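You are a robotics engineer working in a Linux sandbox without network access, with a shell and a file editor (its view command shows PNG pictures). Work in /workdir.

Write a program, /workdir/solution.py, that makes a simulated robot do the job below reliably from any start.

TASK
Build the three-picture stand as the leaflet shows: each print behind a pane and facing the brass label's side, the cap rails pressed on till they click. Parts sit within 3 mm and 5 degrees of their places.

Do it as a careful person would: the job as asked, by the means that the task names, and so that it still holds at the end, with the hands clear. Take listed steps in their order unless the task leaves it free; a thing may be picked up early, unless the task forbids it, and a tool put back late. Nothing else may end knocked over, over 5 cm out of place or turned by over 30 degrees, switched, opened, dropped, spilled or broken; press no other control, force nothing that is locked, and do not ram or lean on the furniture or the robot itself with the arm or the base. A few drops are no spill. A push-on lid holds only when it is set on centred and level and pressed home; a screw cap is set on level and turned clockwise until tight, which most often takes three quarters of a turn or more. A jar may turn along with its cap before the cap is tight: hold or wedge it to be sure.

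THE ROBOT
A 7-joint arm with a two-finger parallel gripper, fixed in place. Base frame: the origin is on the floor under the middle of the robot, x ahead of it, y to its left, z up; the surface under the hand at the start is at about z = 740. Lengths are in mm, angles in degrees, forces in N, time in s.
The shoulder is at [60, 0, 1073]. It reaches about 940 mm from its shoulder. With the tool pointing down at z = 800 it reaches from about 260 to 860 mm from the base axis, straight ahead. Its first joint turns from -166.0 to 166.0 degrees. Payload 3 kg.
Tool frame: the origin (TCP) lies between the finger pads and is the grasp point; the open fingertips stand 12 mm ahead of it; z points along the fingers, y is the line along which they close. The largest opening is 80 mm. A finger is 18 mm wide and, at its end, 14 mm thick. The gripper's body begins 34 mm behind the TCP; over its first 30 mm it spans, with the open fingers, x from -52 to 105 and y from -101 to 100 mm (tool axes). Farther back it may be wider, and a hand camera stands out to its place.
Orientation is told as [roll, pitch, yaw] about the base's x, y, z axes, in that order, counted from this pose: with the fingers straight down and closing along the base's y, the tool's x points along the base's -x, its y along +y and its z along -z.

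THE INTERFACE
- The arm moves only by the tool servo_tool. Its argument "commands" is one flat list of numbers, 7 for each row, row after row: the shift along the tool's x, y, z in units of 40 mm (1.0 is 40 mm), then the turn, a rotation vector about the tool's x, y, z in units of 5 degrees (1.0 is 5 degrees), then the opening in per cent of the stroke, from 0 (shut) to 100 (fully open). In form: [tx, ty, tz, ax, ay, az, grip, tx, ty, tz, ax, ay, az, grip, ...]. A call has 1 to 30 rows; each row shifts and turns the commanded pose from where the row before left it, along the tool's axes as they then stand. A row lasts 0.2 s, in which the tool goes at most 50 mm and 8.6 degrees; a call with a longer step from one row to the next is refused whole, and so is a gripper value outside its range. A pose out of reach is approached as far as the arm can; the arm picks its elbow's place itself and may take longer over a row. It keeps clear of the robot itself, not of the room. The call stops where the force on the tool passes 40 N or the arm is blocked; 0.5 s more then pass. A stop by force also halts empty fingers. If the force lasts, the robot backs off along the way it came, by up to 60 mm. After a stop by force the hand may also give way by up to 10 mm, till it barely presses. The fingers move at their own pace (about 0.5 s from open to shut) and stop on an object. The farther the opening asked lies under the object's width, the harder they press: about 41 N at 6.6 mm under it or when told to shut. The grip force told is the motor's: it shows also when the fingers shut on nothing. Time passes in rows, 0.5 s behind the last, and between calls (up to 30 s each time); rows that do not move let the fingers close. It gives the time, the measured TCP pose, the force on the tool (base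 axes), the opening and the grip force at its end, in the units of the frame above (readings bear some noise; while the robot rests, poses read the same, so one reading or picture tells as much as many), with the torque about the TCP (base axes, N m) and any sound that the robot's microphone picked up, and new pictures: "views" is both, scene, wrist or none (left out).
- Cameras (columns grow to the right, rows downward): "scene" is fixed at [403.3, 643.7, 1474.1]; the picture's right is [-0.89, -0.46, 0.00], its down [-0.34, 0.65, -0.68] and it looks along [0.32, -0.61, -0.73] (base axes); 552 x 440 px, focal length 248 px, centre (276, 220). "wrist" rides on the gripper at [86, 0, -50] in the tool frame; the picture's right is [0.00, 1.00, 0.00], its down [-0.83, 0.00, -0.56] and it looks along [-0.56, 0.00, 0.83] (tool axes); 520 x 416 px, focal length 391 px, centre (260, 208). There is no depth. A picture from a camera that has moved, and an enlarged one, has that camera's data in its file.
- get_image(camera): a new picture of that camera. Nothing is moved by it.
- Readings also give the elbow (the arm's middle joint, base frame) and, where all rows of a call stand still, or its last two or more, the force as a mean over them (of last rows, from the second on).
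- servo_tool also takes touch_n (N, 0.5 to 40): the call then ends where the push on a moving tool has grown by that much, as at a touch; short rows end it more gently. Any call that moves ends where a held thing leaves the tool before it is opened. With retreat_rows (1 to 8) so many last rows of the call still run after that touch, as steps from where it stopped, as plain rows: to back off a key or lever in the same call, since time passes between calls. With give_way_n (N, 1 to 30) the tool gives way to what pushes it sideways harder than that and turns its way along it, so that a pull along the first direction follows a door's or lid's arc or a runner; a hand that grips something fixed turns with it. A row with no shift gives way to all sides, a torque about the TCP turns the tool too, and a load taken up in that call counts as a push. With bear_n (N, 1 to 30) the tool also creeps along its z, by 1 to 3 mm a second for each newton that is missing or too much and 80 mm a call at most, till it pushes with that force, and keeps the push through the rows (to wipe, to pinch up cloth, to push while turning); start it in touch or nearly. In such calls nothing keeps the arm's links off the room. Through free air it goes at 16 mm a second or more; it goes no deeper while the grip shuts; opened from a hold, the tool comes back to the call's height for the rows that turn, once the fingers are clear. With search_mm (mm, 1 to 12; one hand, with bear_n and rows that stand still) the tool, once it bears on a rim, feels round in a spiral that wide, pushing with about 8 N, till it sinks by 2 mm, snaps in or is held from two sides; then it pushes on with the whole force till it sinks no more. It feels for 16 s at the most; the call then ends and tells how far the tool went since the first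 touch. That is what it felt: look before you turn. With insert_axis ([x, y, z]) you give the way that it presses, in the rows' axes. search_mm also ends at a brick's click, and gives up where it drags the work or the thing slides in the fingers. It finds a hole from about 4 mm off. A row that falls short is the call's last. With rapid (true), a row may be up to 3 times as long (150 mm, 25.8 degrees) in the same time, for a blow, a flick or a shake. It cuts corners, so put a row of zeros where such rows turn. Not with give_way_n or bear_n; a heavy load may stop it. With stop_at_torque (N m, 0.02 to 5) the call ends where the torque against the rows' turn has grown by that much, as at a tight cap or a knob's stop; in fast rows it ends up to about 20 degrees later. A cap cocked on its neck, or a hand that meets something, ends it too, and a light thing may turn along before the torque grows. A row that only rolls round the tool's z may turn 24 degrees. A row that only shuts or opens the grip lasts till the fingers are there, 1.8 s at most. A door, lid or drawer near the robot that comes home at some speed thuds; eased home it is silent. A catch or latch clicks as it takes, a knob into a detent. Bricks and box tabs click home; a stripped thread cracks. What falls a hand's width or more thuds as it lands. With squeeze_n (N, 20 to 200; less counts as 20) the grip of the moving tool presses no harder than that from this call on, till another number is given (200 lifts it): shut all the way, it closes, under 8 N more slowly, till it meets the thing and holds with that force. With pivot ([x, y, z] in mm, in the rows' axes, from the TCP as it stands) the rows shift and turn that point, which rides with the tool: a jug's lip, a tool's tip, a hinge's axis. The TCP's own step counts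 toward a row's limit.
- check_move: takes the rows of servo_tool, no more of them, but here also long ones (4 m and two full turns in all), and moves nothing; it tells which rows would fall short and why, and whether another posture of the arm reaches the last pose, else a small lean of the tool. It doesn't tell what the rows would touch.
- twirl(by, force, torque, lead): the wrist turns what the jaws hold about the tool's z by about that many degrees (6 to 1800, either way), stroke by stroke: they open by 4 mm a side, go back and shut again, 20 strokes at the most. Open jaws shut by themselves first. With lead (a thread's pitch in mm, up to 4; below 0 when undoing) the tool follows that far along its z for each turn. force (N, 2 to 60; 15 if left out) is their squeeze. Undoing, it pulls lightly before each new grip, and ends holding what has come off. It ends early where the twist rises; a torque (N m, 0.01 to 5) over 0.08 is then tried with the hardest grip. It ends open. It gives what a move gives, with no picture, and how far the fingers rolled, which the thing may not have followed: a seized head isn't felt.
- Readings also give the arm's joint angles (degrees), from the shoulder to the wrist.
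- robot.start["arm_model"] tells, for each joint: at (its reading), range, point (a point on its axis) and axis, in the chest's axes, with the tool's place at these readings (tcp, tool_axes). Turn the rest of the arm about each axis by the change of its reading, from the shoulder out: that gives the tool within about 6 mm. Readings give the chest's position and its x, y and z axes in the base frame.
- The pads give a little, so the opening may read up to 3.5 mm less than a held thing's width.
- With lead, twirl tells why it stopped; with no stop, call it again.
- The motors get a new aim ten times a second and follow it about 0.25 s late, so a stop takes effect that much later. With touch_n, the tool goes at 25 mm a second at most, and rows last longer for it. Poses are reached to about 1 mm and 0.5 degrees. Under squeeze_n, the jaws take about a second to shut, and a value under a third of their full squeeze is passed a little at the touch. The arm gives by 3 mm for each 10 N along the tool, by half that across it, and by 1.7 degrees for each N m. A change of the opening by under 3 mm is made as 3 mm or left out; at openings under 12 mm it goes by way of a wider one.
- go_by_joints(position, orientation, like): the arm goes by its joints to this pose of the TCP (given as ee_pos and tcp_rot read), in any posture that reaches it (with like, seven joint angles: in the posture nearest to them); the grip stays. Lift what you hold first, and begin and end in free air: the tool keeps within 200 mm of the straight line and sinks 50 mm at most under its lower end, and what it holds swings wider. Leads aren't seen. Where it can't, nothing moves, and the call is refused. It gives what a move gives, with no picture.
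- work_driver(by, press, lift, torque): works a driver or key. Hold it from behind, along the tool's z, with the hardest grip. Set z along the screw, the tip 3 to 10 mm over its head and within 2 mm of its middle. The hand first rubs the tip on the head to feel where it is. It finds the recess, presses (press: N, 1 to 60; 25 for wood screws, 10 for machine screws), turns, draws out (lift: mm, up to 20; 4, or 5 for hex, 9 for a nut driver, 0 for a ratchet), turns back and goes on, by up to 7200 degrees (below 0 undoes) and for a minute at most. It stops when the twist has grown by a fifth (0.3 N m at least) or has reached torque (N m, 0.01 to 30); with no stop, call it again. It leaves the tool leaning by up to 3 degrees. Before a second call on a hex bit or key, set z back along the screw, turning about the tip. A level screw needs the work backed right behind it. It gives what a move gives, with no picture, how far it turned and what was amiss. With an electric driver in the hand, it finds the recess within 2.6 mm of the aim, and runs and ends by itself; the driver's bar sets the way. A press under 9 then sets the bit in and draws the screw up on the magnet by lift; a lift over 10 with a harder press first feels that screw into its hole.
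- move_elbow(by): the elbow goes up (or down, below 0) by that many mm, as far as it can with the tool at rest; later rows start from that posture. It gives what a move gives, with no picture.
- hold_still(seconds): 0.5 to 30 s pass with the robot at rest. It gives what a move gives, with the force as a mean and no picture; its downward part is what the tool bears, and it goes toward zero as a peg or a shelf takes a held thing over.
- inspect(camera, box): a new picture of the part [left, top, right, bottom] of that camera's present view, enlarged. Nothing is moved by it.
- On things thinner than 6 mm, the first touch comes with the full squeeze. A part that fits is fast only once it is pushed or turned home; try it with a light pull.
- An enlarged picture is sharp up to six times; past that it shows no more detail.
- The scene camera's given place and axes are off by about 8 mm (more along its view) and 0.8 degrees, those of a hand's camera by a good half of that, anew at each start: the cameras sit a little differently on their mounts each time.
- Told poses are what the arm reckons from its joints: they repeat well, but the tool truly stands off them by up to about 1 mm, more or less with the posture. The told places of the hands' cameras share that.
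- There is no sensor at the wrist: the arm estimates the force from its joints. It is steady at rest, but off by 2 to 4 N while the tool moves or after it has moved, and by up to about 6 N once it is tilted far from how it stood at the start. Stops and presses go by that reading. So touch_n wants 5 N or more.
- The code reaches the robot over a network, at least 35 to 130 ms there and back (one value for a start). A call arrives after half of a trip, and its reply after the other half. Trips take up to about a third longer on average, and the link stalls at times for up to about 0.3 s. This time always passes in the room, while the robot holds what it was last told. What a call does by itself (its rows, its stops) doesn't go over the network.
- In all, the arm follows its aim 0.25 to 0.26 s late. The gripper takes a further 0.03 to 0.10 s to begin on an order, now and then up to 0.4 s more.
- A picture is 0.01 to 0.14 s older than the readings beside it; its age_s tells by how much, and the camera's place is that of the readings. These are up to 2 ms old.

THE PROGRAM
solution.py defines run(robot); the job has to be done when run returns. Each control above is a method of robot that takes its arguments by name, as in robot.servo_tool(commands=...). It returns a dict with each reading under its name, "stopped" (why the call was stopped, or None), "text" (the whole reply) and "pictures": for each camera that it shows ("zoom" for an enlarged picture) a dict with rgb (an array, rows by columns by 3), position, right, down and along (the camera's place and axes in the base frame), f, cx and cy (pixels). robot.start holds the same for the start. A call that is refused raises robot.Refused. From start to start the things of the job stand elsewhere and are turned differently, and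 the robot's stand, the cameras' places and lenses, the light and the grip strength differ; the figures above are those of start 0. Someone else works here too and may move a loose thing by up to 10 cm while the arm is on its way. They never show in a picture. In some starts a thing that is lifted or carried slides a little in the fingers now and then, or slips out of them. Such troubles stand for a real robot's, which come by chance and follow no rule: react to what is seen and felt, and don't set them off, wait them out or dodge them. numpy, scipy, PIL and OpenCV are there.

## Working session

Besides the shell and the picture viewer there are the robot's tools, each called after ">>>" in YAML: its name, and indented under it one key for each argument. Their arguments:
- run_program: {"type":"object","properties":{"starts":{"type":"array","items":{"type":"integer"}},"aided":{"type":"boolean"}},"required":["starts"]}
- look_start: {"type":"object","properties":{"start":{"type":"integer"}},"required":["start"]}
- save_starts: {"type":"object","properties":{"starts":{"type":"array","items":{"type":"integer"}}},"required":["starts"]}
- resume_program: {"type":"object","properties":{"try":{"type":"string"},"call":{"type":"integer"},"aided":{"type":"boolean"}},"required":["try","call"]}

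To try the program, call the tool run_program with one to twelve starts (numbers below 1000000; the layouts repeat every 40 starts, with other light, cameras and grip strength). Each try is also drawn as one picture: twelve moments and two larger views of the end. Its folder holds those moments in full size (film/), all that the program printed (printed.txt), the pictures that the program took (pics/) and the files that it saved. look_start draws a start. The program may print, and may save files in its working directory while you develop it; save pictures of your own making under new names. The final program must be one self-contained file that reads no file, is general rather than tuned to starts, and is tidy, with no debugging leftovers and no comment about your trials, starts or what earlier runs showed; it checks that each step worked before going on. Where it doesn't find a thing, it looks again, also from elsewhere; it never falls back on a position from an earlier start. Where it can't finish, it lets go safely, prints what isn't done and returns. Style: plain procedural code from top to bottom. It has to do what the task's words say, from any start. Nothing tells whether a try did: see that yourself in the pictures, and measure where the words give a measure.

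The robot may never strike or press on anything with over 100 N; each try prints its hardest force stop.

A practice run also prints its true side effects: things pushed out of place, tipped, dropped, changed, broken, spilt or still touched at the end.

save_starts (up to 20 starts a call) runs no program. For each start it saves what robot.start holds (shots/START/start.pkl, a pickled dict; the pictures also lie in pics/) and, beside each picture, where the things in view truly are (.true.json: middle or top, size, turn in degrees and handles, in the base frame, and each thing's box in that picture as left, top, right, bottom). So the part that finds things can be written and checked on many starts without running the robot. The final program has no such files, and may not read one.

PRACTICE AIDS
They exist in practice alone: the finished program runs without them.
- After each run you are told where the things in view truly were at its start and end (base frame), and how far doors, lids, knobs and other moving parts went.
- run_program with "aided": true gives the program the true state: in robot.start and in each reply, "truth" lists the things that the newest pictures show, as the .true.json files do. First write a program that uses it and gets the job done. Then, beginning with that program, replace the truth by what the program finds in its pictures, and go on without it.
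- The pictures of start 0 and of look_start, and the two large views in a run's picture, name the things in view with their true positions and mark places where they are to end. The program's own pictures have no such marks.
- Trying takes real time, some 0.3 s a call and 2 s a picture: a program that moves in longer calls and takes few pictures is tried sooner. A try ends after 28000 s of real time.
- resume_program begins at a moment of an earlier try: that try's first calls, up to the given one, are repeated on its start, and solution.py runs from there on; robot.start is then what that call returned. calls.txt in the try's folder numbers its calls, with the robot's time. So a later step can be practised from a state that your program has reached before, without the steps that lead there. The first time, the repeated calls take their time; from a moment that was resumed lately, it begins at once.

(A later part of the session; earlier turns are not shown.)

```bash
cd /workdir && cat src/a_base.py src/b_find.py
```

```text
"""Build the three-picture stand: frames, prints, panes, cap rails, pillars.

Places are given in the board's frame, whose origin is on the felt under the middle of the
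plinth: u runs along the plinth, v away from the label's side, z up. Poses are 4 x 4 matrices.
"""
from itertools import product
from types import SimpleNamespace

import cv2
import numpy as np
from scipy import ndimage
from scipy.optimize import least_squares
from scipy.spatial.transform import Rotation

inv = np.linalg.inv
state = SimpleNamespace()

# The job board and its parts, in mm.
FELT_Z = 749
SLOTS = (-102, 0, 102)
PRINT_COLOURS = ('red', 'blue', 'yellow')       # slot by slot, as the leaflet shows them
HOLES = (-170, 170)
ROWS = (-165, -55, 55)                          # v of the holders, nearest first
PILLAR_ROWS = (-75, 25)
HOLDER_TOP, HOLDER_SIDE, PLINTH_TOP, SOCKET_FLOOR, SOCKET_DEPTH = 20, 9.5, 30, 16, 14
GROOVE_V, GROOVE_FLOOR = 2.2, 33
POST_TOP, TENON_TOP, SHEET_TOP, CAP_TOP, PILLAR_TOP = 126, 134, 133, 141, 139
LABEL_EDGES = np.array([[[-43, -35.3, 31], [43, -35.3, 31]], [[-43, -18.7, 31], [43, -18.7, 31]],
                        [[-45.3, -34, 31], [-45.3, -20, 31]], [[45.3, -34, 31], [45.3, -20, 31]]])
# The parts: the u of their holders, the height at which they are held, the width that the shut fingers
# read, the opening round them, the tool's height for carrying them, the steps (u, v) in which their place
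# is felt for, and their shape as boxes (middle, size) from the middle of the underside.
FRAME = SimpleNamespace(name='frame', u=265, held_at=90, width=12.7, opening=38, carry=255, nudge=(1.3, 0.8),
                        shape=[((-39.5, 0, 55), (13, 18, 110)), ((39.5, 0, 55), (13, 18, 110))])
PRINT = SimpleNamespace(name='print', u=-265, held_at=70, width=1.5, opening=26, carry=240, nudge=(1.3, 0.7),
                        shape=[((0, 0, 50), (74, 2, 100))])
PANE = SimpleNamespace(name='pane', u=-375, held_at=70, width=1.5, opening=26, carry=240, nudge=(1.3, 0.7),
                       shape=[((0, 0, 50), (74, 2, 100)), ((0, 0, 50), (70.4, 2, 100))])
CAP = SimpleNamespace(name='cap rail', held_at=14, width=17.3, opening=32, carry=185, nudge=(1.1, 1.6),
                      shape=[((0, 0, 7.5), (92, 18, 15))])
PILLAR = SimpleNamespace(name='pillar', u=375, held_at=90.5, width=11.3, opening=28, carry=260, nudge=(1.5, 1.3),
                         shape=[((0, 0, 58), (12, 1, 82))])
# A pane that has fallen is held by its side edges. Its sides and its top show as mint lines, given from its middle.
FALLEN_PANE = SimpleNamespace(width=73.5, opening=80, carry=230, nudge=(2.0, 1.0))
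PANE_RIM = np.vstack([np.linspace((x, 0, -42), (x, 0, 48), 10) for x in (-36.2, 36.2)] +
                     [np.linspace((-33, 0, 49.2), (33, 0, 49.2), 10)])
PANE_FOOT = np.array([[[x, 0, 1], [x, 0, 25]] for x in (-37, -35.2, 35.2, 37)] +
                     [[[x, 0, 0], [x + 22, 0, 0]] for x in (-33, -11, 11)])
# What stands fixed on the felt: u, v, half the length and half the width of the plinth and the holders.
FIXTURES = [(0, 0, 186, 44)] + [(part.u, v, 30, 18) for part in (FRAME, PRINT, PANE) for v in ROWS]

# The robot.
FINGERTIP = 12
TRAVEL_Z = 170
LONGEST_STRETCH = 708
TRIES = 4


class Unfinished(Exception):
    """A step can't be done."""


class Missing(Unfinished):
    """A part can't be had from its holder."""


# ---------------------------------------------------------------- poses

def pose(x=0.0, y=0.0, z=0.0, rx=0.0, ry=0.0, rz=0.0):
    T = np.eye(4)
    T[:3, :3] = Rotation.from_euler('xyz', [rx, ry, rz], degrees=True).as_matrix()
    T[:3, 3] = x, y, z
    return T


def at(T, points):
    return np.asarray(points, float) @ T[:3, :3].T + T[:3, 3]


def yaw_of(T):
    return np.degrees(np.arctan2(T[1, 0], T[0, 0]))


def turn_between(A, B):
    return Rotation.from_matrix(A[:3, :3].T @ B[:3, :3]).as_rotvec(degrees=True)


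def hand(u, v, z, turn=0.0, lean=0.0):
    """Tool pointing down. Unturned, it closes along v with its camera toward +u; lean tips it to look ahead."""
    return pose(u, v, z, 0, lean, turn) @ pose(rx=180)


def viewing(u, v, z, distance, turn=0.0, lean=0.0):
    """Tool pose that puts a point in the middle of the wrist picture."""
    return hand(u, v, z, turn, lean) @ pose(0.56 * distance - 86, 0, 50 - 0.83 * distance)


def tool():
    return inv(state.board) @ pose(*state.reply['ee_pos'], *state.reply['tcp_rot']) @ pose(ry=180)


def aimed():
    return inv(state.board) @ state.aim


def stretch(T):
    """Distance from the shoulder to the wrist that a tool pose needs."""
    shoulder = at(inv(state.board @ T), [60, 0, 1073])
    return np.hypot(shoulder[2] + 207, np.hypot(shoulder[0], shoulder[1]) - 88)


# ---------------------------------------------------------------- moving

def send(rows, **options):
    for i in range(0, len(rows), 30):
        commands = [float(x) for row in rows[i:i + 30] for x in (*row, state.grip)]
        state.reply = state.robot.servo_tool(commands=commands, views='none', **options)
        state.clicked |= any(sound in state.reply['text'] for sound in ('snap', 'click'))
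        if state.reply['stopped']:
            return False
    return True


def rest():
    send([np.zeros(6)] * 2)


def go(*goals, step=40.0, **options):
    """Move through the poses in straight lines; tell whether the last one was reached."""
    way = [aimed(), *goals]
    rows = []
    for A, B in zip(way, way[1:]):
        shift, turn = at(inv(A), B[:3, 3]), turn_between(A, B)
        n = int(max(1, np.ceil(np.linalg.norm(shift) / step), np.ceil(np.linalg.norm(turn) / 8)))
        rows += [np.r_[Rotation.from_rotvec(-turn * i / n, degrees=True).apply(shift) / 40, turn / 5] / n
                 for i in range(n)]
    arrived = send(rows, **options)
    aim = way[-1]
    touched = not arrived and 'as much as was asked' in state.reply['stopped']
    if touched and abs(turn_between(tool(), aim)).max() < 3:
        line = way[-1][:3, 3] - way[-2][:3, 3]
        aim = pose(*line * ((tool() - aim)[:3, 3] @ line) / (line @ line)) @ aim
    elif not arrived:
        aim = tool()
    state.aim = state.board @ aim
    return arrived


def settle(goal):
    """Take out what is left of the servo's error."""
    for _ in range(4):
        miss = (tool() - goal)[:3, 3]
        if abs(turn_between(tool(), goal)).max() > 0.45:
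            state.aim = state.board @ tool()
        elif abs(miss[:2]).max() > 0.55 or abs(miss[2]) > 1.2:
            state.aim = state.board @ pose(*0.7 * miss) @ goal
        else:
            break
        go(goal)


def feel_down(goal, force=7):
    """Go down to a pose or to a touch; give the height that is left above it."""
    go(goal, step=4, touch_n=force)
    return tool()[2, 3] - goal[2, 3]


def travel(goal, height=TRAVEL_Z):
    """Rise to a height that clears everything, cross over and come down to the pose."""
    here = aimed()
    if np.hypot(*(goal - here)[:2, 3]) < 10 and abs(turn_between(here, goal)).max() < 10:
        return go(goal)
    way = [pose(z=max(0, height - T[2, 3])) @ T for T in (here, goal)]
    if stretch(way[0]) > LONGEST_STRETCH - 10 and here[2, 3] < height - 40:
        inward = inv(state.board)[:2, 3] - here[:2, 3]
        way[:1] = pose(z=40) @ here, pose(*25 * inward / np.linalg.norm(inward)) @ way[0]
    return go(*way, goal)


def raise_elbow():
    """The elbow drifts sideways over many moves, which takes the joints toward their ends."""
    state.reply = state.robot.move_elbow(by=300)


def grip(opening):
    state.grip = opening / 0.8
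    rest()
    return state.reply['gripper_width']


def holding():
    return state.grip == 0 and state.reply['gripper_width'] > 0.6


# ---------------------------------------------------------------- pictures

def look(around=None):
    """A wrist picture with the camera's pose; enlarged to the points `around` if they are given."""
    rest()
    camera = tool() @ state.mount
    if around is None:
        return dict(state.robot.get_image(camera='wrist')['pictures']['wrist'], pose=camera)
    whole = dict(state.robot.start['pictures']['wrist'], pose=camera)
    full = np.array(whole['rgb'].shape[1::-1])
    seen = pixels(whole, around).reshape(-1, 2)
    low, high = seen.min(0) - 25, seen.max(0) + 25
    size = full * np.clip(((high - low) / full).max(), 1 / 6, 1)
    low = np.clip((low + high - size) / 2, 0, full - size)
    box = [int(round(x)) for x in (*low, *(low + size))]
    return dict(state.robot.inspect(camera='wrist', box=box)['pictures']['zoom'], pose=camera)


def pixels(pic, points):
    p = at(inv(pic['pose']), points)
    return p[..., :2] / np.maximum(p[..., 2:], 1e-3) * pic['f'] + [pic['cx'] - 0.5, pic['cy'] - 0.5]


def rays(pic, spots):
    q = (np.asarray(spots, float) - [pic['cx'] - 0.5, pic['cy'] - 0.5]) / pic['f']
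    return np.concatenate([q, np.ones_like(q[..., :1])], -1) @ pic['pose'][:3, :3].T


def logs(pic):
    return np.log(np.asarray(pic['rgb'], np.float32) + 8)


def sample(image, spots):
    spots = np.asarray(spots, np.float32)
    return cv2.remap(image, spots[..., 0], spots[..., 1], cv2.INTER_LINEAR,
                     borderMode=cv2.BORDER_CONSTANT, borderValue=[np.nan] * 4)


def plan(pic, image, T, xs, ys):
    """The image as it lies on the x-y plane of the pose T."""
    x, y = np.meshgrid(xs, ys)
    return sample(image, pixels(pic, at(T, np.stack([x, y, 0 * x], -1))))


def peak(scores):
    return np.unravel_index(np.argmax(scores), scores.shape)


def edges_seen(pic, T, boxes, outline=False):
    """The edges of the boxes at pose T that the camera sees, or only those on their outline."""
    eye = at(inv(T), pic['pose'][:3, 3])
    edges = []
    for middle, size in boxes:
        half = np.diag(size) / 2
        for i, j, k in ((0, 1, 2), (1, 2, 0), (2, 0, 1)):
            for a, b in ((-1, -1), (-1, 1), (1, -1), (1, 1)):
                faces = int(a * (eye - middle)[i] > half[i, i]) + int(b * (eye - middle)[j] > half[j, j])
                if size[k] > 12 and (faces == 1 or faces == 2 and not outline):
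                    edges.append([middle + a * half[i] + b * half[j] + c * half[k] for c in (-0.9, 0.9)])
    return np.array(edges)


def match_edges(pic, T, edges, reach, above=-1.0):
    """Shift and turn a part by up to reach = (x, y, yaw) till its edges lie on edges of the picture.

    Gives its pose and how well the edges show, from 0 to 1. Points under the height `above` are hidden.
    """
    along = np.linspace(0, 1, 14)[:, None, None]
    points = (edges[:, 0] + along * (edges[:, 1] - edges[:, 0])).reshape(-1, 3)
    run = np.tile(np.diff(pixels(pic, at(T, edges)), axis=1)[:, 0], (len(along), 1))
    shown = at(T, points)[:, 2] > above
    points, run = points[shown], run[shown] / np.linalg.norm(run[shown], axis=1, keepdims=True)
    per_mm = pic['f'] / np.linalg.norm(T[:3, 3] - pic['pose'][:3, 3])
    image, reach = logs(pic), np.array(reach, float)
    for step in (1.5, 0.5, 0.15):
        blur = max(1.0, 0.6 * step * per_mm)
        gx, gy = (ndimage.gaussian_filter(image, (blur, blur, 0), order=o) * 2.5 * blur
                  for o in ((0, 1, 0), (1, 0, 0)))
        xs, ys, yaws = (step * np.arange(-n, n + 1) for n in np.round(reach / step))
        shifts = np.array([(x, y, 0) for x in xs for y in ys])
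        best = []
        for yaw in yaws:
            spots = pixels(pic, at(T, at(pose(rz=yaw), points) + shifts[:, None]))
            x, y = sample(gx, spots), sample(gy, spots)
            across = np.linalg.norm(x * run[:, 1:] - y * run[:, :1], axis=2)
            contrast = np.nan_to_num(across - np.linalg.norm(x * run[:, :1] + y * run[:, 1:], axis=2))
            scores = (contrast / (abs(contrast) + 0.3)).mean(1)
            best.append((scores.max(), yaw, *shifts[scores.argmax()]))
        score, yaw, x, y, _ = max(best)
        T, reach = T @ pose(x, y, rz=yaw), np.minimum(reach, 1.2 * step)
    return T, score


# ---------------------------------------------------------------- the board and the plinth

def find_board():
    """Rough pose of the board in the base frame, from its blue felt in the scene picture."""
    pic = state.robot.get_image(camera='scene')['pictures']['scene']
    pic['pose'] = pose(*pic['position'])
    pic['pose'][:3, :3] = Rotation.from_matrix(np.array([pic['right'], pic['down'], pic['along']]).T).as_matrix()
    colour = logs(pic)
    blue = np.clip(colour[..., 2] - colour[..., 0], -0.4, 0.15)
    grid = np.arange(-1300, 1300, 5.0)

    def best_at(yaw):
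        view = np.nan_to_num(plan(pic, blue, pose(z=FELT_Z, rz=yaw), grid, grid), nan=-0.15)
        long, short = cv2.blur(view, (165, 5)), cv2.blur(view, (5, 59))
        sides = [np.roll(long, 28 * k, 0) - np.roll(long, 34 * k, 0) for k in (-1, 1)]
        sides += [np.roll(short, 81 * k, 1) - np.roll(short, 87 * k, 1) for k in (-1, 1)]
        scores = (np.mean(sides, 0) + np.min(sides, 0)) / 2 + 0.3 * np.minimum(cv2.blur(view, (165, 59)), 0)
        i, j = peak(scores)
        return scores[i, j], yaw, grid[j], grid[i]

    rough = max(best_at(yaw) for yaw in range(0, 180, 3))[1]
    _, yaw, x, y = max(best_at(yaw) for yaw in rough + np.arange(-2, 2.1, 0.5))
    return pose(rz=yaw) @ pose(x, y, FELT_Z, rz=0 if y > 0 else 180) @ pose(y=55)


def brassy(pic):
    colour = logs(pic)
    return colour[..., 1] - 0.7 * colour[..., 2]


def find_label(pic, reach):
    """The plinth's pose by its brass label, and how much the label stands out."""
    image = brassy(pic)
    us, vs = np.arange(-52.0 - reach, 53 + reach), np.arange(-15.0 - reach, 16 + reach)
    best = []
    for yaw in range(-4, 5):
        view = plan(pic, image, pose(0, -27, 31, rz=yaw), us, vs)
        view = np.nan_to_num(view, nan=np.median(image))
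        label, both = (cv2.boxFilter(view, -1, size, normalize=False) for size in ((89, 15), (101, 27)))
        scores = (label / (89 * 15) - (both - label) / (101 * 27 - 89 * 15))[15:-15, 52:-52]
        i, j = peak(scores)
        best.append((scores[i, j], yaw, us[52 + j], vs[15 + i]))
    score, yaw, u, v = max(best)
    return pose(0, -27, rz=yaw) @ pose(u, v + 27), score


def trace_edge(image, a, b, bright, reach):
    """Two pixels on the straight edge near the line a-b whose bright side faces the pixel `bright`."""
    normal = np.array([a[1] - b[1], b[0] - a[0]]) / np.linalg.norm(b - a)
    normal *= np.sign((bright - a) @ normal)
    along = np.linspace(0, 1, int(np.clip(np.linalg.norm(b - a), 6, 60)))
    across = np.arange(-reach - 3, reach + 3.01, 0.25)
    strip = sample(image, a + along[:, None, None] * (b - a) + across[:, None] * normal)
    inside = np.isfinite(strip).all(1)
    if inside.sum() < 5:
        return None
    along = along[inside]
    rise = 4 * ndimage.gaussian_filter1d(strip[inside], 3.0, axis=1, order=1, mode='nearest')
    w = np.linspace(-0.5, 0.5, len(along))
    rows, columns = np.arange(len(along))[:, None], np.arange(12, len(across) - 12)
    tilts = np.arange(-reach, reach + 0.01, 0.5)

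    def slanted(middles, tilt):
        return np.clip(np.rint(middles + 4 * tilt * w[:, None]).astype(int), 0, len(across) - 1)

    scores = np.array([rise[rows, slanted(columns, tilt)].mean(0) for tilt in tilts])
    i, j = peak(scores)
    if scores[i, j] < 0.05:
        return None
    near = slanted(columns[j] + np.arange(-6, 7), tilts[i])
    crest = np.maximum(rise[rows, near] - 0.5 * rise[rows, near].max(1, keepdims=True), 0) + 1e-9
    offsets = (crest * across[near]).sum(1) / crest.sum(1)
    weights = strength = np.minimum(crest.max(1), np.median(crest.max(1)))
    for _ in range(4):
        line = np.polyfit(w, offsets, 1, w=weights)
        weights = strength / (1 + ((offsets - np.polyval(line, w)) / 0.4) ** 2)
    ends = np.array([[-0.35], [0.35]])
    return a + np.interp(ends, w, along) * (b - a) + np.polyval(line, ends) * normal


def find_hole(pic, T):
    """The pixel in the middle of the pillar hole near the pose T."""
    grid = np.arange(-12, 12.01, 0.25)
    view = plan(pic, logs(pic).mean(2), T, grid, grid)
    if not np.isfinite(view).all():
        return None
    radius = np.hypot(*np.meshgrid(grid[20:-20], grid[20:-20]))
    rim, bore = (radius > 5) & (radius < 6.5), (radius > 2.5) & (radius < 4)
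    scores = cv2.filter2D(view, -1, np.float32(rim / rim.sum() - bore / bore.sum()))[28:-28, 28:-28]
    if scores.max() < 0.4:
        return None
    i, j = ndimage.center_of_mass(np.maximum(scores - 0.9 * scores.max(), 0))
    return pixels(pic, at(T, [j / 4 - 5, i / 4 - 5, 0]))


def plinth_marks(pic, T, reach):
    """The label's edges and the pillar holes, each with the pixels where the picture shows it."""
    image, middle = brassy(pic), pixels(pic, at(T, [0, -27, 31]))
    edges = [(edge, trace_edge(image, *pixels(pic, at(T, edge)), middle, reach)) for edge in LABEL_EDGES]
    holes = [([u, 0, PLINTH_TOP], find_hole(pic, T @ pose(u, 0, PLINTH_TOP))) for u in HOLES]
    return [[(mark, seen) for mark, seen in marks if seen is not None] for marks in (edges, holes)]


def mark_misses(pic, T, marks):
    """By how many mm the marks of a plinth at the pose T miss their pixels."""
    eye, misses = pic['pose'][:3, 3], [np.zeros(0)]
    for edge, seen in marks[0]:
        a, b = at(T, edge) - eye
        normal = np.cross(a, b) / np.linalg.norm(np.cross(a, b))
        misses.append(rays(pic, seen) @ normal * ((a + b) / 2 @ pic['pose'][:3, 2]))
    for hole, seen in marks[1]:
        ray, offset = rays(pic, seen), at(T, hole) - eye
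        misses.append((ray * offset[2] / ray[2] - offset)[:2])
    return np.concatenate(misses)


def measure_plinth():
    """Find the plinth; views from several sides give both its pose and the wrist camera's true mount."""
    for u, distance in ((0, 380), (0, 300), (-80, 400), (80, 400)):
        travel(viewing(u, 0, 31, distance, -90))
        T, score = find_label(look(), 60)
        if score < 0.15:
            state.board = find_board()
            continue
        state.board = state.board @ T
        pics = []
        for view in ((0, 0, 31, 380, -90), (0, -15, 31, 230, -150), (0, -15, 31, 230, -90, -15),
                     (0, -15, 31, 230, 35), (90, -10, 31, 230), (0, -15, 31, 300), (-90, -10, 31, 230),
                     (0, -15, 31, 230, 0, -25)):
            travel(viewing(*view))
            pics.append(look())
        marks = [plinth_marks(pic, find_label(pic, 25)[0], 4) for pic in pics]

        def fitted(x):
            return [dict(pic, pose=pic['pose'] @ pose(*x[:6])) for pic in pics], pose(*x[6:9], rz=x[9])

        def misses(x):
            moved, plinth = fitted(x)
            return np.concatenate([x[:3] / 30, x[3:6] / 3] + [mark_misses(p, plinth, m) for p, m in zip(moved, marks)])

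        fit = least_squares(misses, np.zeros(10), loss='soft_l1', f_scale=0.3)
        moved, plinth = fitted(fit.x)
        marks = [plinth_marks(pic, plinth, 2.5) for pic in moved]
        fit = least_squares(misses, fit.x, loss='soft_l1', f_scale=0.3)
        if len(fit.fun) > 50 and np.percentile(abs(fit.fun), 80) < 0.6:
            state.mount = state.mount @ pose(*fit.x[:6])
            state.board = state.board @ fitted(fit.x)[1]
            return
    raise Unfinished('the plinth was not found')


# ---------------------------------------------------------------- finding the parts

def area(T, x, y):
    """Points all over the rectangle that reaches x and y to either side of the pose T."""
    return at(T, [(a, b, 0) for a in np.linspace(-x, x, 13) for b in np.linspace(-y, y, 21)])


def overlap(points, T, x, y):
    return (abs(at(inv(T), points)[:, :2]) < (x, y)).all(1).any()


def blocked(points, caps):
    """Whether any of the points lies on the plinth, a holder or one of the cap rails."""
    return (any(overlap(points, pose(u, v), x, y) for u, v, x, y in FIXTURES) or
            any(overlap(points, T, 46, 9) for T in caps))


def off_felt(pic):
    """From 0 where the picture shows the board's felt to 1 where it shows something else."""
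    colour = ndimage.gaussian_filter(logs(pic), (0.7, 0.7, 0))
    tones = np.dstack([colour[..., 2] - colour[..., 0], colour[..., 1]])
    board = plan(pic, tones, np.eye(4), np.arange(-420, 420, 3.0), np.arange(-210, 100, 3.0)).reshape(-1, 2)
    board = board[np.isfinite(board[:, 0])]
    blue, light = np.median(board[board[:, 0] >= np.median(board[:, 0])], 0)
    return np.clip(np.maximum((blue - tones[..., 0] - 0.3) / 0.2, (tones[..., 1] - light - 0.9) / 0.3), 0, 1)


def spot_caps(pic):
    """Rough poses of the cap rails that lie on the felt in the picture, the plainest first."""
    image, grid = np.float32(off_felt(pic)), np.arange(-440, 440, 2.0)
    x, y = np.meshgrid(grid, grid)
    found = []
    for yaw in range(0, 180, 5):
        T = pose(z=10, rz=yaw)
        view = plan(pic, image, T, grid, grid)
        solid, bare = np.nan_to_num(view, nan=0), 1 - np.nan_to_num(view, nan=1)
        thirds = [np.roll(cv2.blur(solid, (15, 7)), 14 * k, 1) for k in (-1, 0, 1)]
        sides = [np.roll(cv2.blur(bare, (43, 3)), 11 * k, 0) for k in (-1, 1)]
        ends = [np.roll(cv2.blur(bare, (3, 7)), 29 * k, 1) for k in (-1, 1)]
        scores = np.min(thirds, 0) * (np.sum(sides, 0) + 0.5 * np.sum(ends, 0)) / 3
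        u, v, _ = np.moveaxis(at(T, np.stack([x, y, 0 * x], -1)), -1, 0)
        scores *= (abs(u) < 400) & (v > -215) & (v < 105)
        tops = (scores > 0.55) & (scores == ndimage.maximum_filter(scores, 15))
        found += [(score, yaw, *place) for score, *place in zip(scores[tops], u[tops], v[tops])]
    caps = []
    for _, yaw, u, v in sorted(found, reverse=True):
        if not blocked([[u, v, 0]], []) and all(np.hypot(u - T[0, 3], v - T[1, 3]) > 30 for T in caps):
            caps.append(pose(u, v, rz=(yaw + 135) % 180 - 135))
    return caps


def match_cap(pic, T, reach):
    return match_edges(pic, T, edges_seen(pic, T, CAP.shape, outline=True), (reach, 6, 6))


def find_caps(near):
    """Poses of the cap rails in the first view that shows any, those nearest to u = near first."""
    raise_elbow()
    views = [(u, -145, 15, 330) for u in sorted((-130, 0, 130), key=lambda u: abs(u - near))]
    for view in views + [(u, -100, 15, 380, -90) for u in (0, -220, 220)]:
        travel(viewing(*view))
        pic = look()
        caps = [T for T, score in (match_cap(pic, T, 8) for T in spot_caps(pic)) if score > 0.47]
        if caps:
            return sorted(caps, key=lambda T: abs(T[0, 3] - near))
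    raise Unfinished('no cap rail was found')


def find_in_holder(part, v):
    """The u of the part that stands in a holder, and the picture that shows it."""
    raise_elbow()
    u = part.u
    for view in ((250, -90, 10), (290, -70, 15), (290, -110, 20)):
        travel(viewing(u, v, 60, *view))
        pic = look([[u + x, v, z] for x in (-70, 70) for z in (HOLDER_TOP, 115)])
        edges = edges_seen(pic, pose(u, v), part.shape)
        T, score = match_edges(pic, pose(u, v), edges, (6 if part is PILLAR else 30, 4.5, 1.5), HOLDER_TOP + 2)
        if score > 0.3:
            return T[0, 3], pic
    raise Missing(f'no {part.name} was found in its holder')


def flower_colour(pic, u, v):
    """The colour of the flower on the print that stands at u, v."""
    face = plan(pic, logs(pic), pose(u, v - 1, rx=90), np.arange(-34.0, 35), np.arange(30.0, 97)).reshape(-1, 3)
    face = face[np.isfinite(face[:, 0])]
    light = face.sum(1)
    red, green, blue = (face - np.median(face[light >= np.percentile(light, 60)], 0)).T
    shares = dict(red=np.mean(red - green > 0.5),
                  blue=np.mean((blue - red > 0.4) & (blue >= green)),
                  yellow=np.mean((red - blue > 0.6) & (abs(red - green) < 0.45) & (red > green)))
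    colour = max(shares, key=shares.get)
    return colour if shares[colour] > 0.04 else None


def mint_lines(pic):
    """How plainly each pixel lies on a thin mint line, from 0 to 1."""
    colour = ndimage.gaussian_filter(logs(pic), (0.7, 0.7, 0))
    tone, green = colour @ [-0.65, 1, -0.1], colour[..., 1] - colour[..., 0]
    lines = np.clip((tone - ndimage.grey_opening(tone, 7) - 0.035) / 0.09, 0, 1)
    return np.float32(lines * np.clip((green - np.percentile(green, 90) + 0.25) / 0.15, 0, 1))


def fit_pane(pics):
    """The pose of a lying or leaning pane's foot, and how well its rim shows in the pictures, from 0 to 1.

    Random poses whose rim meets a mint pixel are sifted and scattered, ever more finely.
    """
    random, images, count = np.random.default_rng(0), [mint_lines(pic) for pic in pics], 30000
    plainest = np.argsort(-images[0], axis=None)[random.integers(1500, size=count)]
    lines = rays(pics[0], np.transpose(np.unravel_index(plainest, images[0].shape)[::-1]))
    eye = pics[0]['pose'][:3, 3]
    turns = Rotation.from_euler('xyz', random.normal((90, 0, 0), (25, 8, 500), (count, 3)), degrees=True)
    places = eye + lines * (random.uniform(0, 60, (count, 1)) - eye[2]) / lines[:, 2:]
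    places -= turns.apply(random.choice(PANE_RIM, count))
    for spread in np.geomspace(6, 0.15, 24):
        rims = places[:, None] + PANE_RIM @ turns.inv().as_matrix()
        blur = max(0.8, 0.8 * spread)
        seen = [sample(np.minimum(ndimage.gaussian_filter(image, blur) * blur / 0.8, 1), pixels(pic, rims))
                for pic, image in zip(pics, images)]
        sides = np.nan_to_num(seen).reshape(len(pics), -1, 3, 10).mean(3)
        scores = np.sqrt(sides).mean((0, 2)) ** 2 * (abs(places[:, 1] + 80) < 230) * (abs(places[:, 2] - 25) < 40)
        best = np.repeat(np.argsort(-scores)[:300], 30)
        steps = random.normal(0, spread, (len(best), 6)) * np.tile(np.linspace(0, 1, 30), 300)[:, None]
        places, turns = places[best] + steps[:, :3], turns[best] * Rotation.from_rotvec(steps[:, 3:], degrees=True)
    T = pose(*places[0], *turns[0].as_euler('xyz', degrees=True))
    return T @ pose(rz=180 * (T[2, 1] > 0)) @ pose(0, 0.8, -50), scores.max()


def view_pane(u, v, z, distance):
    pics = []
    for turn in (-90, -140, -40):
        travel(viewing(u, v, z, distance, turn))
        pics.append(look())
    return fit_pane(pics)


def find_fallen_pane():
    """The pose of a fallen pane's foot; its y points away from the face that is up."""
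    for u, v in ((-300, -50), (-120, -100), (-320, -170), (-220, 50), (80, -100)):
        raise_elbow()
        T, score = view_pane(u, v, 15, 350)
        if score > 0.2:
            T, score = view_pane(*at(T, [0, 0, 50]), 250)
            if score > 0.4:
                return T
    raise Unfinished('the fallen pane was not found')
```

```bash
cd /workdir && cat src/c_job.py
```

```text
# ---------------------------------------------------------------- handling

def take(part, G):
    """Come along the fingers to the pose G, grip and lift a little; tell whether the part is held."""
    before = G @ pose(z=-45)
    state.grip = part.opening / 0.8
    if not travel(before):
        return False
    settle(before)
    if go(G, step=5, touch_n=8):
        settle(G)
        if abs(grip(0) - part.width) < 1.2 and go(pose(z=25) @ G, step=10) and holding():
            return True
    grip(part.opening)
    go(before)
    return False


def lower(G, start):
    """Lower the held part from `start` above the pose G; give the height above G at which it stops."""
    above = pose(z=start) @ G
    go(pose(z=(above - aimed())[2, 3]) @ aimed(), above, step=20)
    settle(above)
    return feel_down(pose(z=-3) @ G) - 3


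def press_home():
    """Press the held part down; tell whether it clicked."""
    go(pose(z=-20) @ aimed(), step=2, touch_n=30)
    return state.clicked


def seat(part, G, depth, across):
    """Carry the held part to the pose G, where it is `depth` inside its place; tell whether it went in.

    If need be the place is felt for, by up to three steps along it and `across` steps to either side.
    """
    if not (travel(pose(z=depth + 45) @ G, part.carry) and holding()):
        return False
    inside, must_click = np.clip(depth / 2, 4, 25), part is CAP and depth > 0
    state.clicked = False
    left = lower(G, depth + 45)
    if left < inside and (not must_click or press_home()):
        return holding()
    # A part that has slid in the fingers stops early too; the height of the rim tells by how much.
    rim = max(depth, left, lower(pose(y=np.copysign(5, G[1, 3])) @ G, max(left, depth) + 20))
    steps = [(i, j) for i, j in product(range(-3, 4), range(-across, across + 1)) if np.hypot(i / 3, j / across) < 1.15]
    for nudge in sorted(np.multiply(steps, part.nudge), key=np.linalg.norm):
        if not holding():
            break
        if lower(pose(*nudge) @ G, rim + 4) < rim - depth + inside and (not must_click or press_home()):
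            return holding()
    return False


def let_go(part):
    """Open and draw back. A pillar's collar can hang on a pad, so the fingers leave a pillar sideways."""
    grip(part.opening)
    if part is PILLAR:
        go(pose(np.copysign(22, aimed()[0, 3])) @ aimed(), step=8)
    go(aimed() @ pose(z=-45))


def move_part(part, source, target, depth):
    """Take a part at one pose and seat it at another; tell whether it is there, still in the fingers.

    A part that doesn't go in is put back, to be taken afresh.
    """
    if not take(part, source):
        return False
    if seat(part, target, depth, 2):
        return True
    if holding():
        if not seat(part, source, 0 if part is CAP else SOCKET_DEPTH, 5) and holding():
            raise Unfinished(f'the {part.name} goes neither into its place nor back')
        let_go(part)
    return False


def check_height(part, u, top):
    """Feel with shut fingertips that a part stands in its place; on a sheet they only come near."""
    G = hand(u, 0, top + FINGERTIP, yaw_of(aimed()))
    travel(pose(z=35) @ G)
    grip(0)
    if holding():
        raise Unfinished(f'the {part.name} stayed in the fingers')
    press = -2 if part in (PRINT, PANE) else 5.5
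    left = feel_down(pose(z=-press) @ G, 12)
    go(pose(z=25) @ G)
    if abs(left - max(press, 0)) > 3:
        raise Unfinished(f'the {part.name} does not stand in its place')


# ---------------------------------------------------------------- the steps

def stand_frame(v, slot):
    """The frame is held across its left post, so that its weight can't turn it in the fingers."""
    for _ in range(TRIES):
        u, _ = find_in_holder(FRAME, v)
        source, target = hand(u - 39.5, v, FRAME.held_at, -90), hand(slot - 39.5, 0, FRAME.held_at + SOCKET_FLOOR, -90)
        if move_part(FRAME, source, target, SOCKET_DEPTH):
            let_go(FRAME)
            return check_height(FRAME, slot + 39.5, TENON_TOP)
    raise Unfinished('the frame could not be brought into its slot')


def leaning_grip(sheet, u, v):
    """Shift, height and lean of a grip that reaches a far sheet with the gripper's body clear.

    It is deep enough and as near the sheet's middle as can be, so that the sheet hangs straight.
    """
    grips = []
    for shift, lean in product((0, 9, 18, 27), range(10, 56 if sheet is PANE else 31, 5)):
        sin, cos = np.sin(np.radians(lean)), np.cos(np.radians(lean))
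        z = max(sheet.held_at + 1, 100 - (31 - (37 - shift) * sin) / cos, HOLDER_TOP + 5.5 + 105 * sin - 34 * cos)
        if z < 93:
            grips.append((max(stretch(hand(u + shift, v, z, 0, lean)), LONGEST_STRETCH), max(z, 84), shift, z, lean))
    return min(grips)[2:]


def bring_nearer(sheet, u, v):
    """Move a sheet that only a leaning hand reaches to the nearest holder of its column."""
    shift, z, lean = leaning_grip(sheet, u, v)
    source, target = hand(u + shift, v, z, 0, lean), hand(sheet.u + shift, ROWS[0], z, 0, lean)
    if not take(sheet, source):
        return False
    go(pose(0, -10, 170 - z) @ source)
    if not (holding() and go(pose(z=170 - z) @ target) and seat(sheet, target, HOLDER_TOP, 5)):
        if holding():
            raise Unfinished(f'the {sheet.name} does not go into the near holder')
        return False
    # A sheet that has swung round in the fingers stands on a corner, and needs room to fall back on its edge.
    if tool()[2, 3] > z + 12:
        go(pose(-1.3 * shift, 0, 2) @ aimed(), step=6, touch_n=10)
    let_go(sheet)
    return True


def slide_in_sheet(sheet, v, slot=None):
    """A print goes down its colour's rear groove; a pane is let go in the front groove just over the print."""
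    for _ in range(TRIES + 1):
        u, pic = find_in_holder(sheet, v)
        if sheet is PRINT:
            colour = flower_colour(pic, u, v)
            if colour is None:
                continue
            slot = SLOTS[PRINT_COLOURS.index(colour)]
        if stretch(hand(u, v, 130)) > LONGEST_STRETCH - 3:
            v = ROWS[0] if bring_nearer(sheet, u, v) else v
            continue
        target = (hand(slot, GROOVE_V, GROOVE_FLOOR + sheet.held_at) if sheet is PRINT else
                  hand(slot, -GROOVE_V, SHEET_TOP + FINGERTIP + 6))
        if move_part(sheet, hand(u, v, sheet.held_at), target, POST_TOP + sheet.held_at - target[2, 3]):
            let_go(sheet)
            return check_height(sheet, slot, SHEET_TOP)
    raise Missing(f'the {sheet.name} could not be brought from its holder into its groove')


def edge_grip(T):
    """How to take the fallen pane at the pose T by its side edges with the gripper clear of all else.

    Gives how far from its foot it is held, how far the fingertips reach past it, the side (1 if the hand's
    camera is toward the foot, else -1) and the tool's pose in the frame of that foot.
    """
    floor = min(0, at(T @ pose(z=50), PANE_RIM)[:, 2].min() - 1)
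    grips = []
    for length, bite, side, lean in product(range(12, 89, 4), (6, 3, 0), (1, -1), range(-20, 41, 10)):
        held = hand(0, 0, length, -90 * side, (90 - lean) * side) @ pose(z=bite + 1 - FINGERTIP)
        G = T @ held
        points = np.vstack([area(G @ pose(0, y, FINGERTIP), 9, 8) for y in (-48, 48)] +
                           [area(G @ pose(z=-31), 34, 102), area(G @ pose(27, 0, -31), 81, 31)])
        height = points[:, 2]
        if not (height.min() < floor - 1.5 or blocked(points[height < HOLDER_TOP + 1], []) or
                overlap(points[height < PLINTH_TOP + 1], np.eye(4), 186, 44) or
                overlap(points[height < CAP_TOP + 10], np.eye(4), 152, 14) or
                G[2, 2] > -0.85 or abs(yaw_of(G)) > 140 or stretch(pose(z=30) @ G) > LONGEST_STRETCH):
            grips.append((abs(length - 80) / 8 + abs(lean) / 10 - 2 * bite - side, length, bite, side, held))
    return min(grips, key=lambda grip: grip[0])[1:] if grips else None


def push_pane(T):
    """Push a fallen pane that can't be gripped by its lowest edge, up onto what it rests on."""
    middle = at(T, [0, 0, 50])
    edges = sorted(at(T, [(-37, 0, 50), (37, 0, 50), (0, 0, 0), (0, 0, 100)]), key=lambda edge: edge[2])
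    for edge in edges:
        turn = np.degrees(np.arctan2(*(middle - edge)[1::-1]))
        line = pose(*edge[:2], rz=turn)
        if abs(T[2, 1]) > 0.8 and not blocked(area(line @ pose(-16), 8, 15), []):
            start, end = (hand(*at(line, [x, 0, FINGERTIP]), (turn + 135) % 180 - 135) for x in (-16, 13))
            state.grip = 0
            travel(pose(z=35) @ start)
            if feel_down(pose(z=-12) @ start) < 15:
                go(pose(*(end - start)[:3, 3]) @ aimed(), step=4, touch_n=15)
            return go(pose(z=45) @ aimed())
    raise Unfinished('the fingers find no room beside the fallen pane')


def stand_up_pane(length, held):
    """Turn the held pane upright and stand it in the near holder; tell whether it went in.

    With its foot against the holder's side, the pane turns in the fingers as the hand swings over it.
    """
    foot = pose(PANE.u, ROWS[0] + HOLDER_SIDE + 1, HOLDER_TOP / 2)
    start, pivot = foot @ pose(rx=-50) @ held, at(inv(held), [0, 0, length])
    upright = hand(0, 0, 0, yaw_of(start))
    tipped = turn_between(upright, start)
    swing = [pose(*at(foot @ pose(rx=-50 * rest), [0, 0, length])) @ upright @ pose(0, 0, 0, *tipped * rest) @
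             pose(*-pivot) for rest in np.linspace(1, -0.08, 12)]
    travel(pose(0, 6, 30) @ start, FALLEN_PANE.carry)
    go(pose(y=6) @ start, *swing, step=4, touch_n=20)
    # It also shifts in the fingers, so its foot is set on the felt and looked at.
    go(pose(y=40) @ swing[-1])
    feel_down(pose(0, 40, -25) @ swing[-1])
    T, score = match_edges(look(), pose(PANE.u, foot[1, 3] + 40), PANE_FOOT, (3, 12, 12))
    return score > 0.3 and seat(FALLEN_PANE, pose(PANE.u, ROWS[0]) @ inv(T) @ tool(), HOLDER_TOP, 5)


def recover_pane():
    """Bring a fallen pane back into the near holder. After a poor grip it is laid across two holders first."""
    for _ in range(2 * TRIES):
        T = find_fallen_pane()
        way = edge_grip(T)
        if way is None:
            push_pane(T)
            continue
        length, bite, side, held = way
        taken = take(FALLEN_PANE, T @ held)
        travel(hand(-250, -130, FALLEN_PANE.carry), FALLEN_PANE.carry)
        if taken and length > 70 and bite > 3:
            if stand_up_pane(length, held):
                return let_go(FALLEN_PANE)
            if holding():
                raise Unfinished('the fallen pane does not go into the near holder')
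        elif holding():
            G = pose((PRINT.u + PANE.u) / 2 + 50 * side, ROWS[0], HOLDER_TOP + 3, -90, 0, 90 * side) @ held
            travel(pose(z=25) @ G)
            feel_down(G)
            let_go(FALLEN_PANE)
    raise Unfinished('the fallen pane could not be picked up')


def cap_grip(T):
    return hand(T[0, 3], T[1, 3], CAP.held_at, (yaw_of(T) + 135) % 180 - 135)


def hand_fits(G, caps):
    """Whether the gripper at the pose G stays clear of the frames, and its fingers of all that lies around."""
    body = np.vstack([area(G, 33, 102), area(G @ pose(27), 80, 30)])
    return not (overlap(body, np.eye(4), 155, 14) or blocked(area(G, 11, CAP.opening / 2 + 16), caps))


def pushes(T, goal):
    """Ways to push a cap rail toward a goal, the best first: where the fingertips start and where they end."""
    du, dv, _ = goal - T[:3, 3]
    for turn, along in product((0, 15, -15, 30, -30), (0, 20, -20, 35, -35)):
        line = pose(*at(T, [along, 0, 0]), rz=np.degrees(np.arctan2(dv, du)) + turn)
        for start in at(line, [[-back, 0, 0] for back in range(0, 120, 2)]):
            if not overlap(area(pose(*start), 18, 13), T, 46, 9):
                yield start, at(line, [30, 0, 0])
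                break
    # Where the fingers don't fit behind it, it is slid along to the plinth's end.
    for side in np.copysign(1, T[0, 3]) * np.array([1, -1]):
        u, v, _ = at(T, [-66 * side, 0, 0])
        yield [u, min(v, -56), 0], [120 * side, min(v, -56), 0]


def push_clear(T, caps):
    """Push a cap rail that the hand can't take toward a free spot of the felt, with shut fingertips."""
    def room(spot):
        return min([110] + [np.linalg.norm(spot - C[:3, 3]) for C in caps]) - 0.3 * np.linalg.norm(spot - T[:3, 3])

    state.grip = 0
    for tips in pushes(T, max(([u, -165, 0] for u in range(-140, 141, 20)), key=room)):
        start, end = (hand(u, v, 4.5, -90, 12) @ pose(z=-FINGERTIP) for u, v, _ in tips)
        if not blocked(area(pose(*tips[0]), 16, 11), [T, *caps]) and travel(pose(z=35) @ start):
            settle(pose(z=35) @ start)
            down = feel_down(start) < 4
            if down:
                go(end, step=5, touch_n=12)
            go(pose(z=35) @ aimed())
            if down:
                return
    raise Unfinished('the fingers find no room beside the cap rail')


def close_frame(slot):
    for _ in range(2 * TRIES):
        T, *others = find_caps(1.25 * slot)
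        if not hand_fits(cap_grip(T), others):
            push_clear(T, others)
            continue
        state.grip = CAP.opening / 0.8
        travel(pose(z=45) @ cap_grip(T))
        near, score = match_cap(look(), T, 15)
        if score < 0.42 or np.linalg.norm((near - T)[:2, 3]) > 8:
            continue
        if move_part(CAP, cap_grip(near), hand(slot, 0, POST_TOP + CAP.held_at), TENON_TOP - POST_TOP):
            let_go(CAP)
            return check_height(CAP, slot, CAP_TOP)
    raise Unfinished('the cap rail could not be brought onto its frame')


def right_pillar(hole):
    """A pillar can stay leaning in its hole; the fingers centre its knob from two sides to stand it up."""
    G = hand(hole, 0, PILLAR_TOP - 4, -33)
    state.grip = 42 / 0.8
    travel(pose(z=30) @ G)
    settle(pose(z=30) @ G)
    if feel_down(G) < 3:
        for turn in (-33, 33, -33):
            go(hand(hole, 0, PILLAR_TOP - 4, turn))
            grip(17)
            grip(PILLAR.opening)
    go(pose(z=30) @ aimed())


def stand_pillar(v, hole):
    """The pillar is let go with its pin part way in, so that the gripper's body stays above the cap rails."""
    depth = 8.5
    for _ in range(TRIES):
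        u, _ = find_in_holder(PILLAR, v)
        if move_part(PILLAR, hand(u, v, PILLAR.held_at), hand(hole, 0, PLINTH_TOP - depth + PILLAR.held_at), depth):
            let_go(PILLAR)
            check_height(PILLAR, hole, PILLAR_TOP)
            return right_pillar(hole)
    raise Unfinished('the pillar could not be brought into its hole')


def withdraw():
    """Put down what is still in the fingers and lift the hand clear."""
    if holding():
        travel(hand(0, -150, 255, yaw_of(aimed())), 255)
        feel_down(hand(0, -150, FINGERTIP + 2, yaw_of(aimed())))
        grip(min(state.reply['gripper_width'] + 20, 80))
    travel(hand(0, -150, 255, -45))


def run(robot):
    state.robot, state.reply, state.grip, state.clicked = robot, robot.start, 100, False
    state.board, state.mount = np.eye(4), pose(86, 0, -50, -34.15, 0, 90)
    state.aim = tool()
    to_do = ['frames', 'prints', 'panes', 'cap rails', 'pillars']
    try:
        state.board = find_board()
        measure_plinth()
        for v, slot in zip(ROWS, SLOTS[::-1]):
            stand_frame(v, slot)
        to_do.remove('frames')
        for v in ROWS:
            slide_in_sheet(PRINT, v)
        to_do.remove('prints')
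        without_pane = []
        for v, slot in zip(ROWS, SLOTS):
            try:
                slide_in_sheet(PANE, v, slot)
            except Missing:
                without_pane.append(slot)
        for slot in without_pane:
            recover_pane()
            slide_in_sheet(PANE, ROWS[0], slot)
        to_do.remove('panes')
        for slot in SLOTS:
            close_frame(slot)
        to_do.remove('cap rails')
        for v, hole in zip(PILLAR_ROWS, HOLES):
            stand_pillar(v, hole)
        print('The stand is built.')
    except (Unfinished, robot.Refused) as trouble:
        print(f'Stopped: {trouble}. Not done: {", ".join(to_do)}.')
    withdraw()
```

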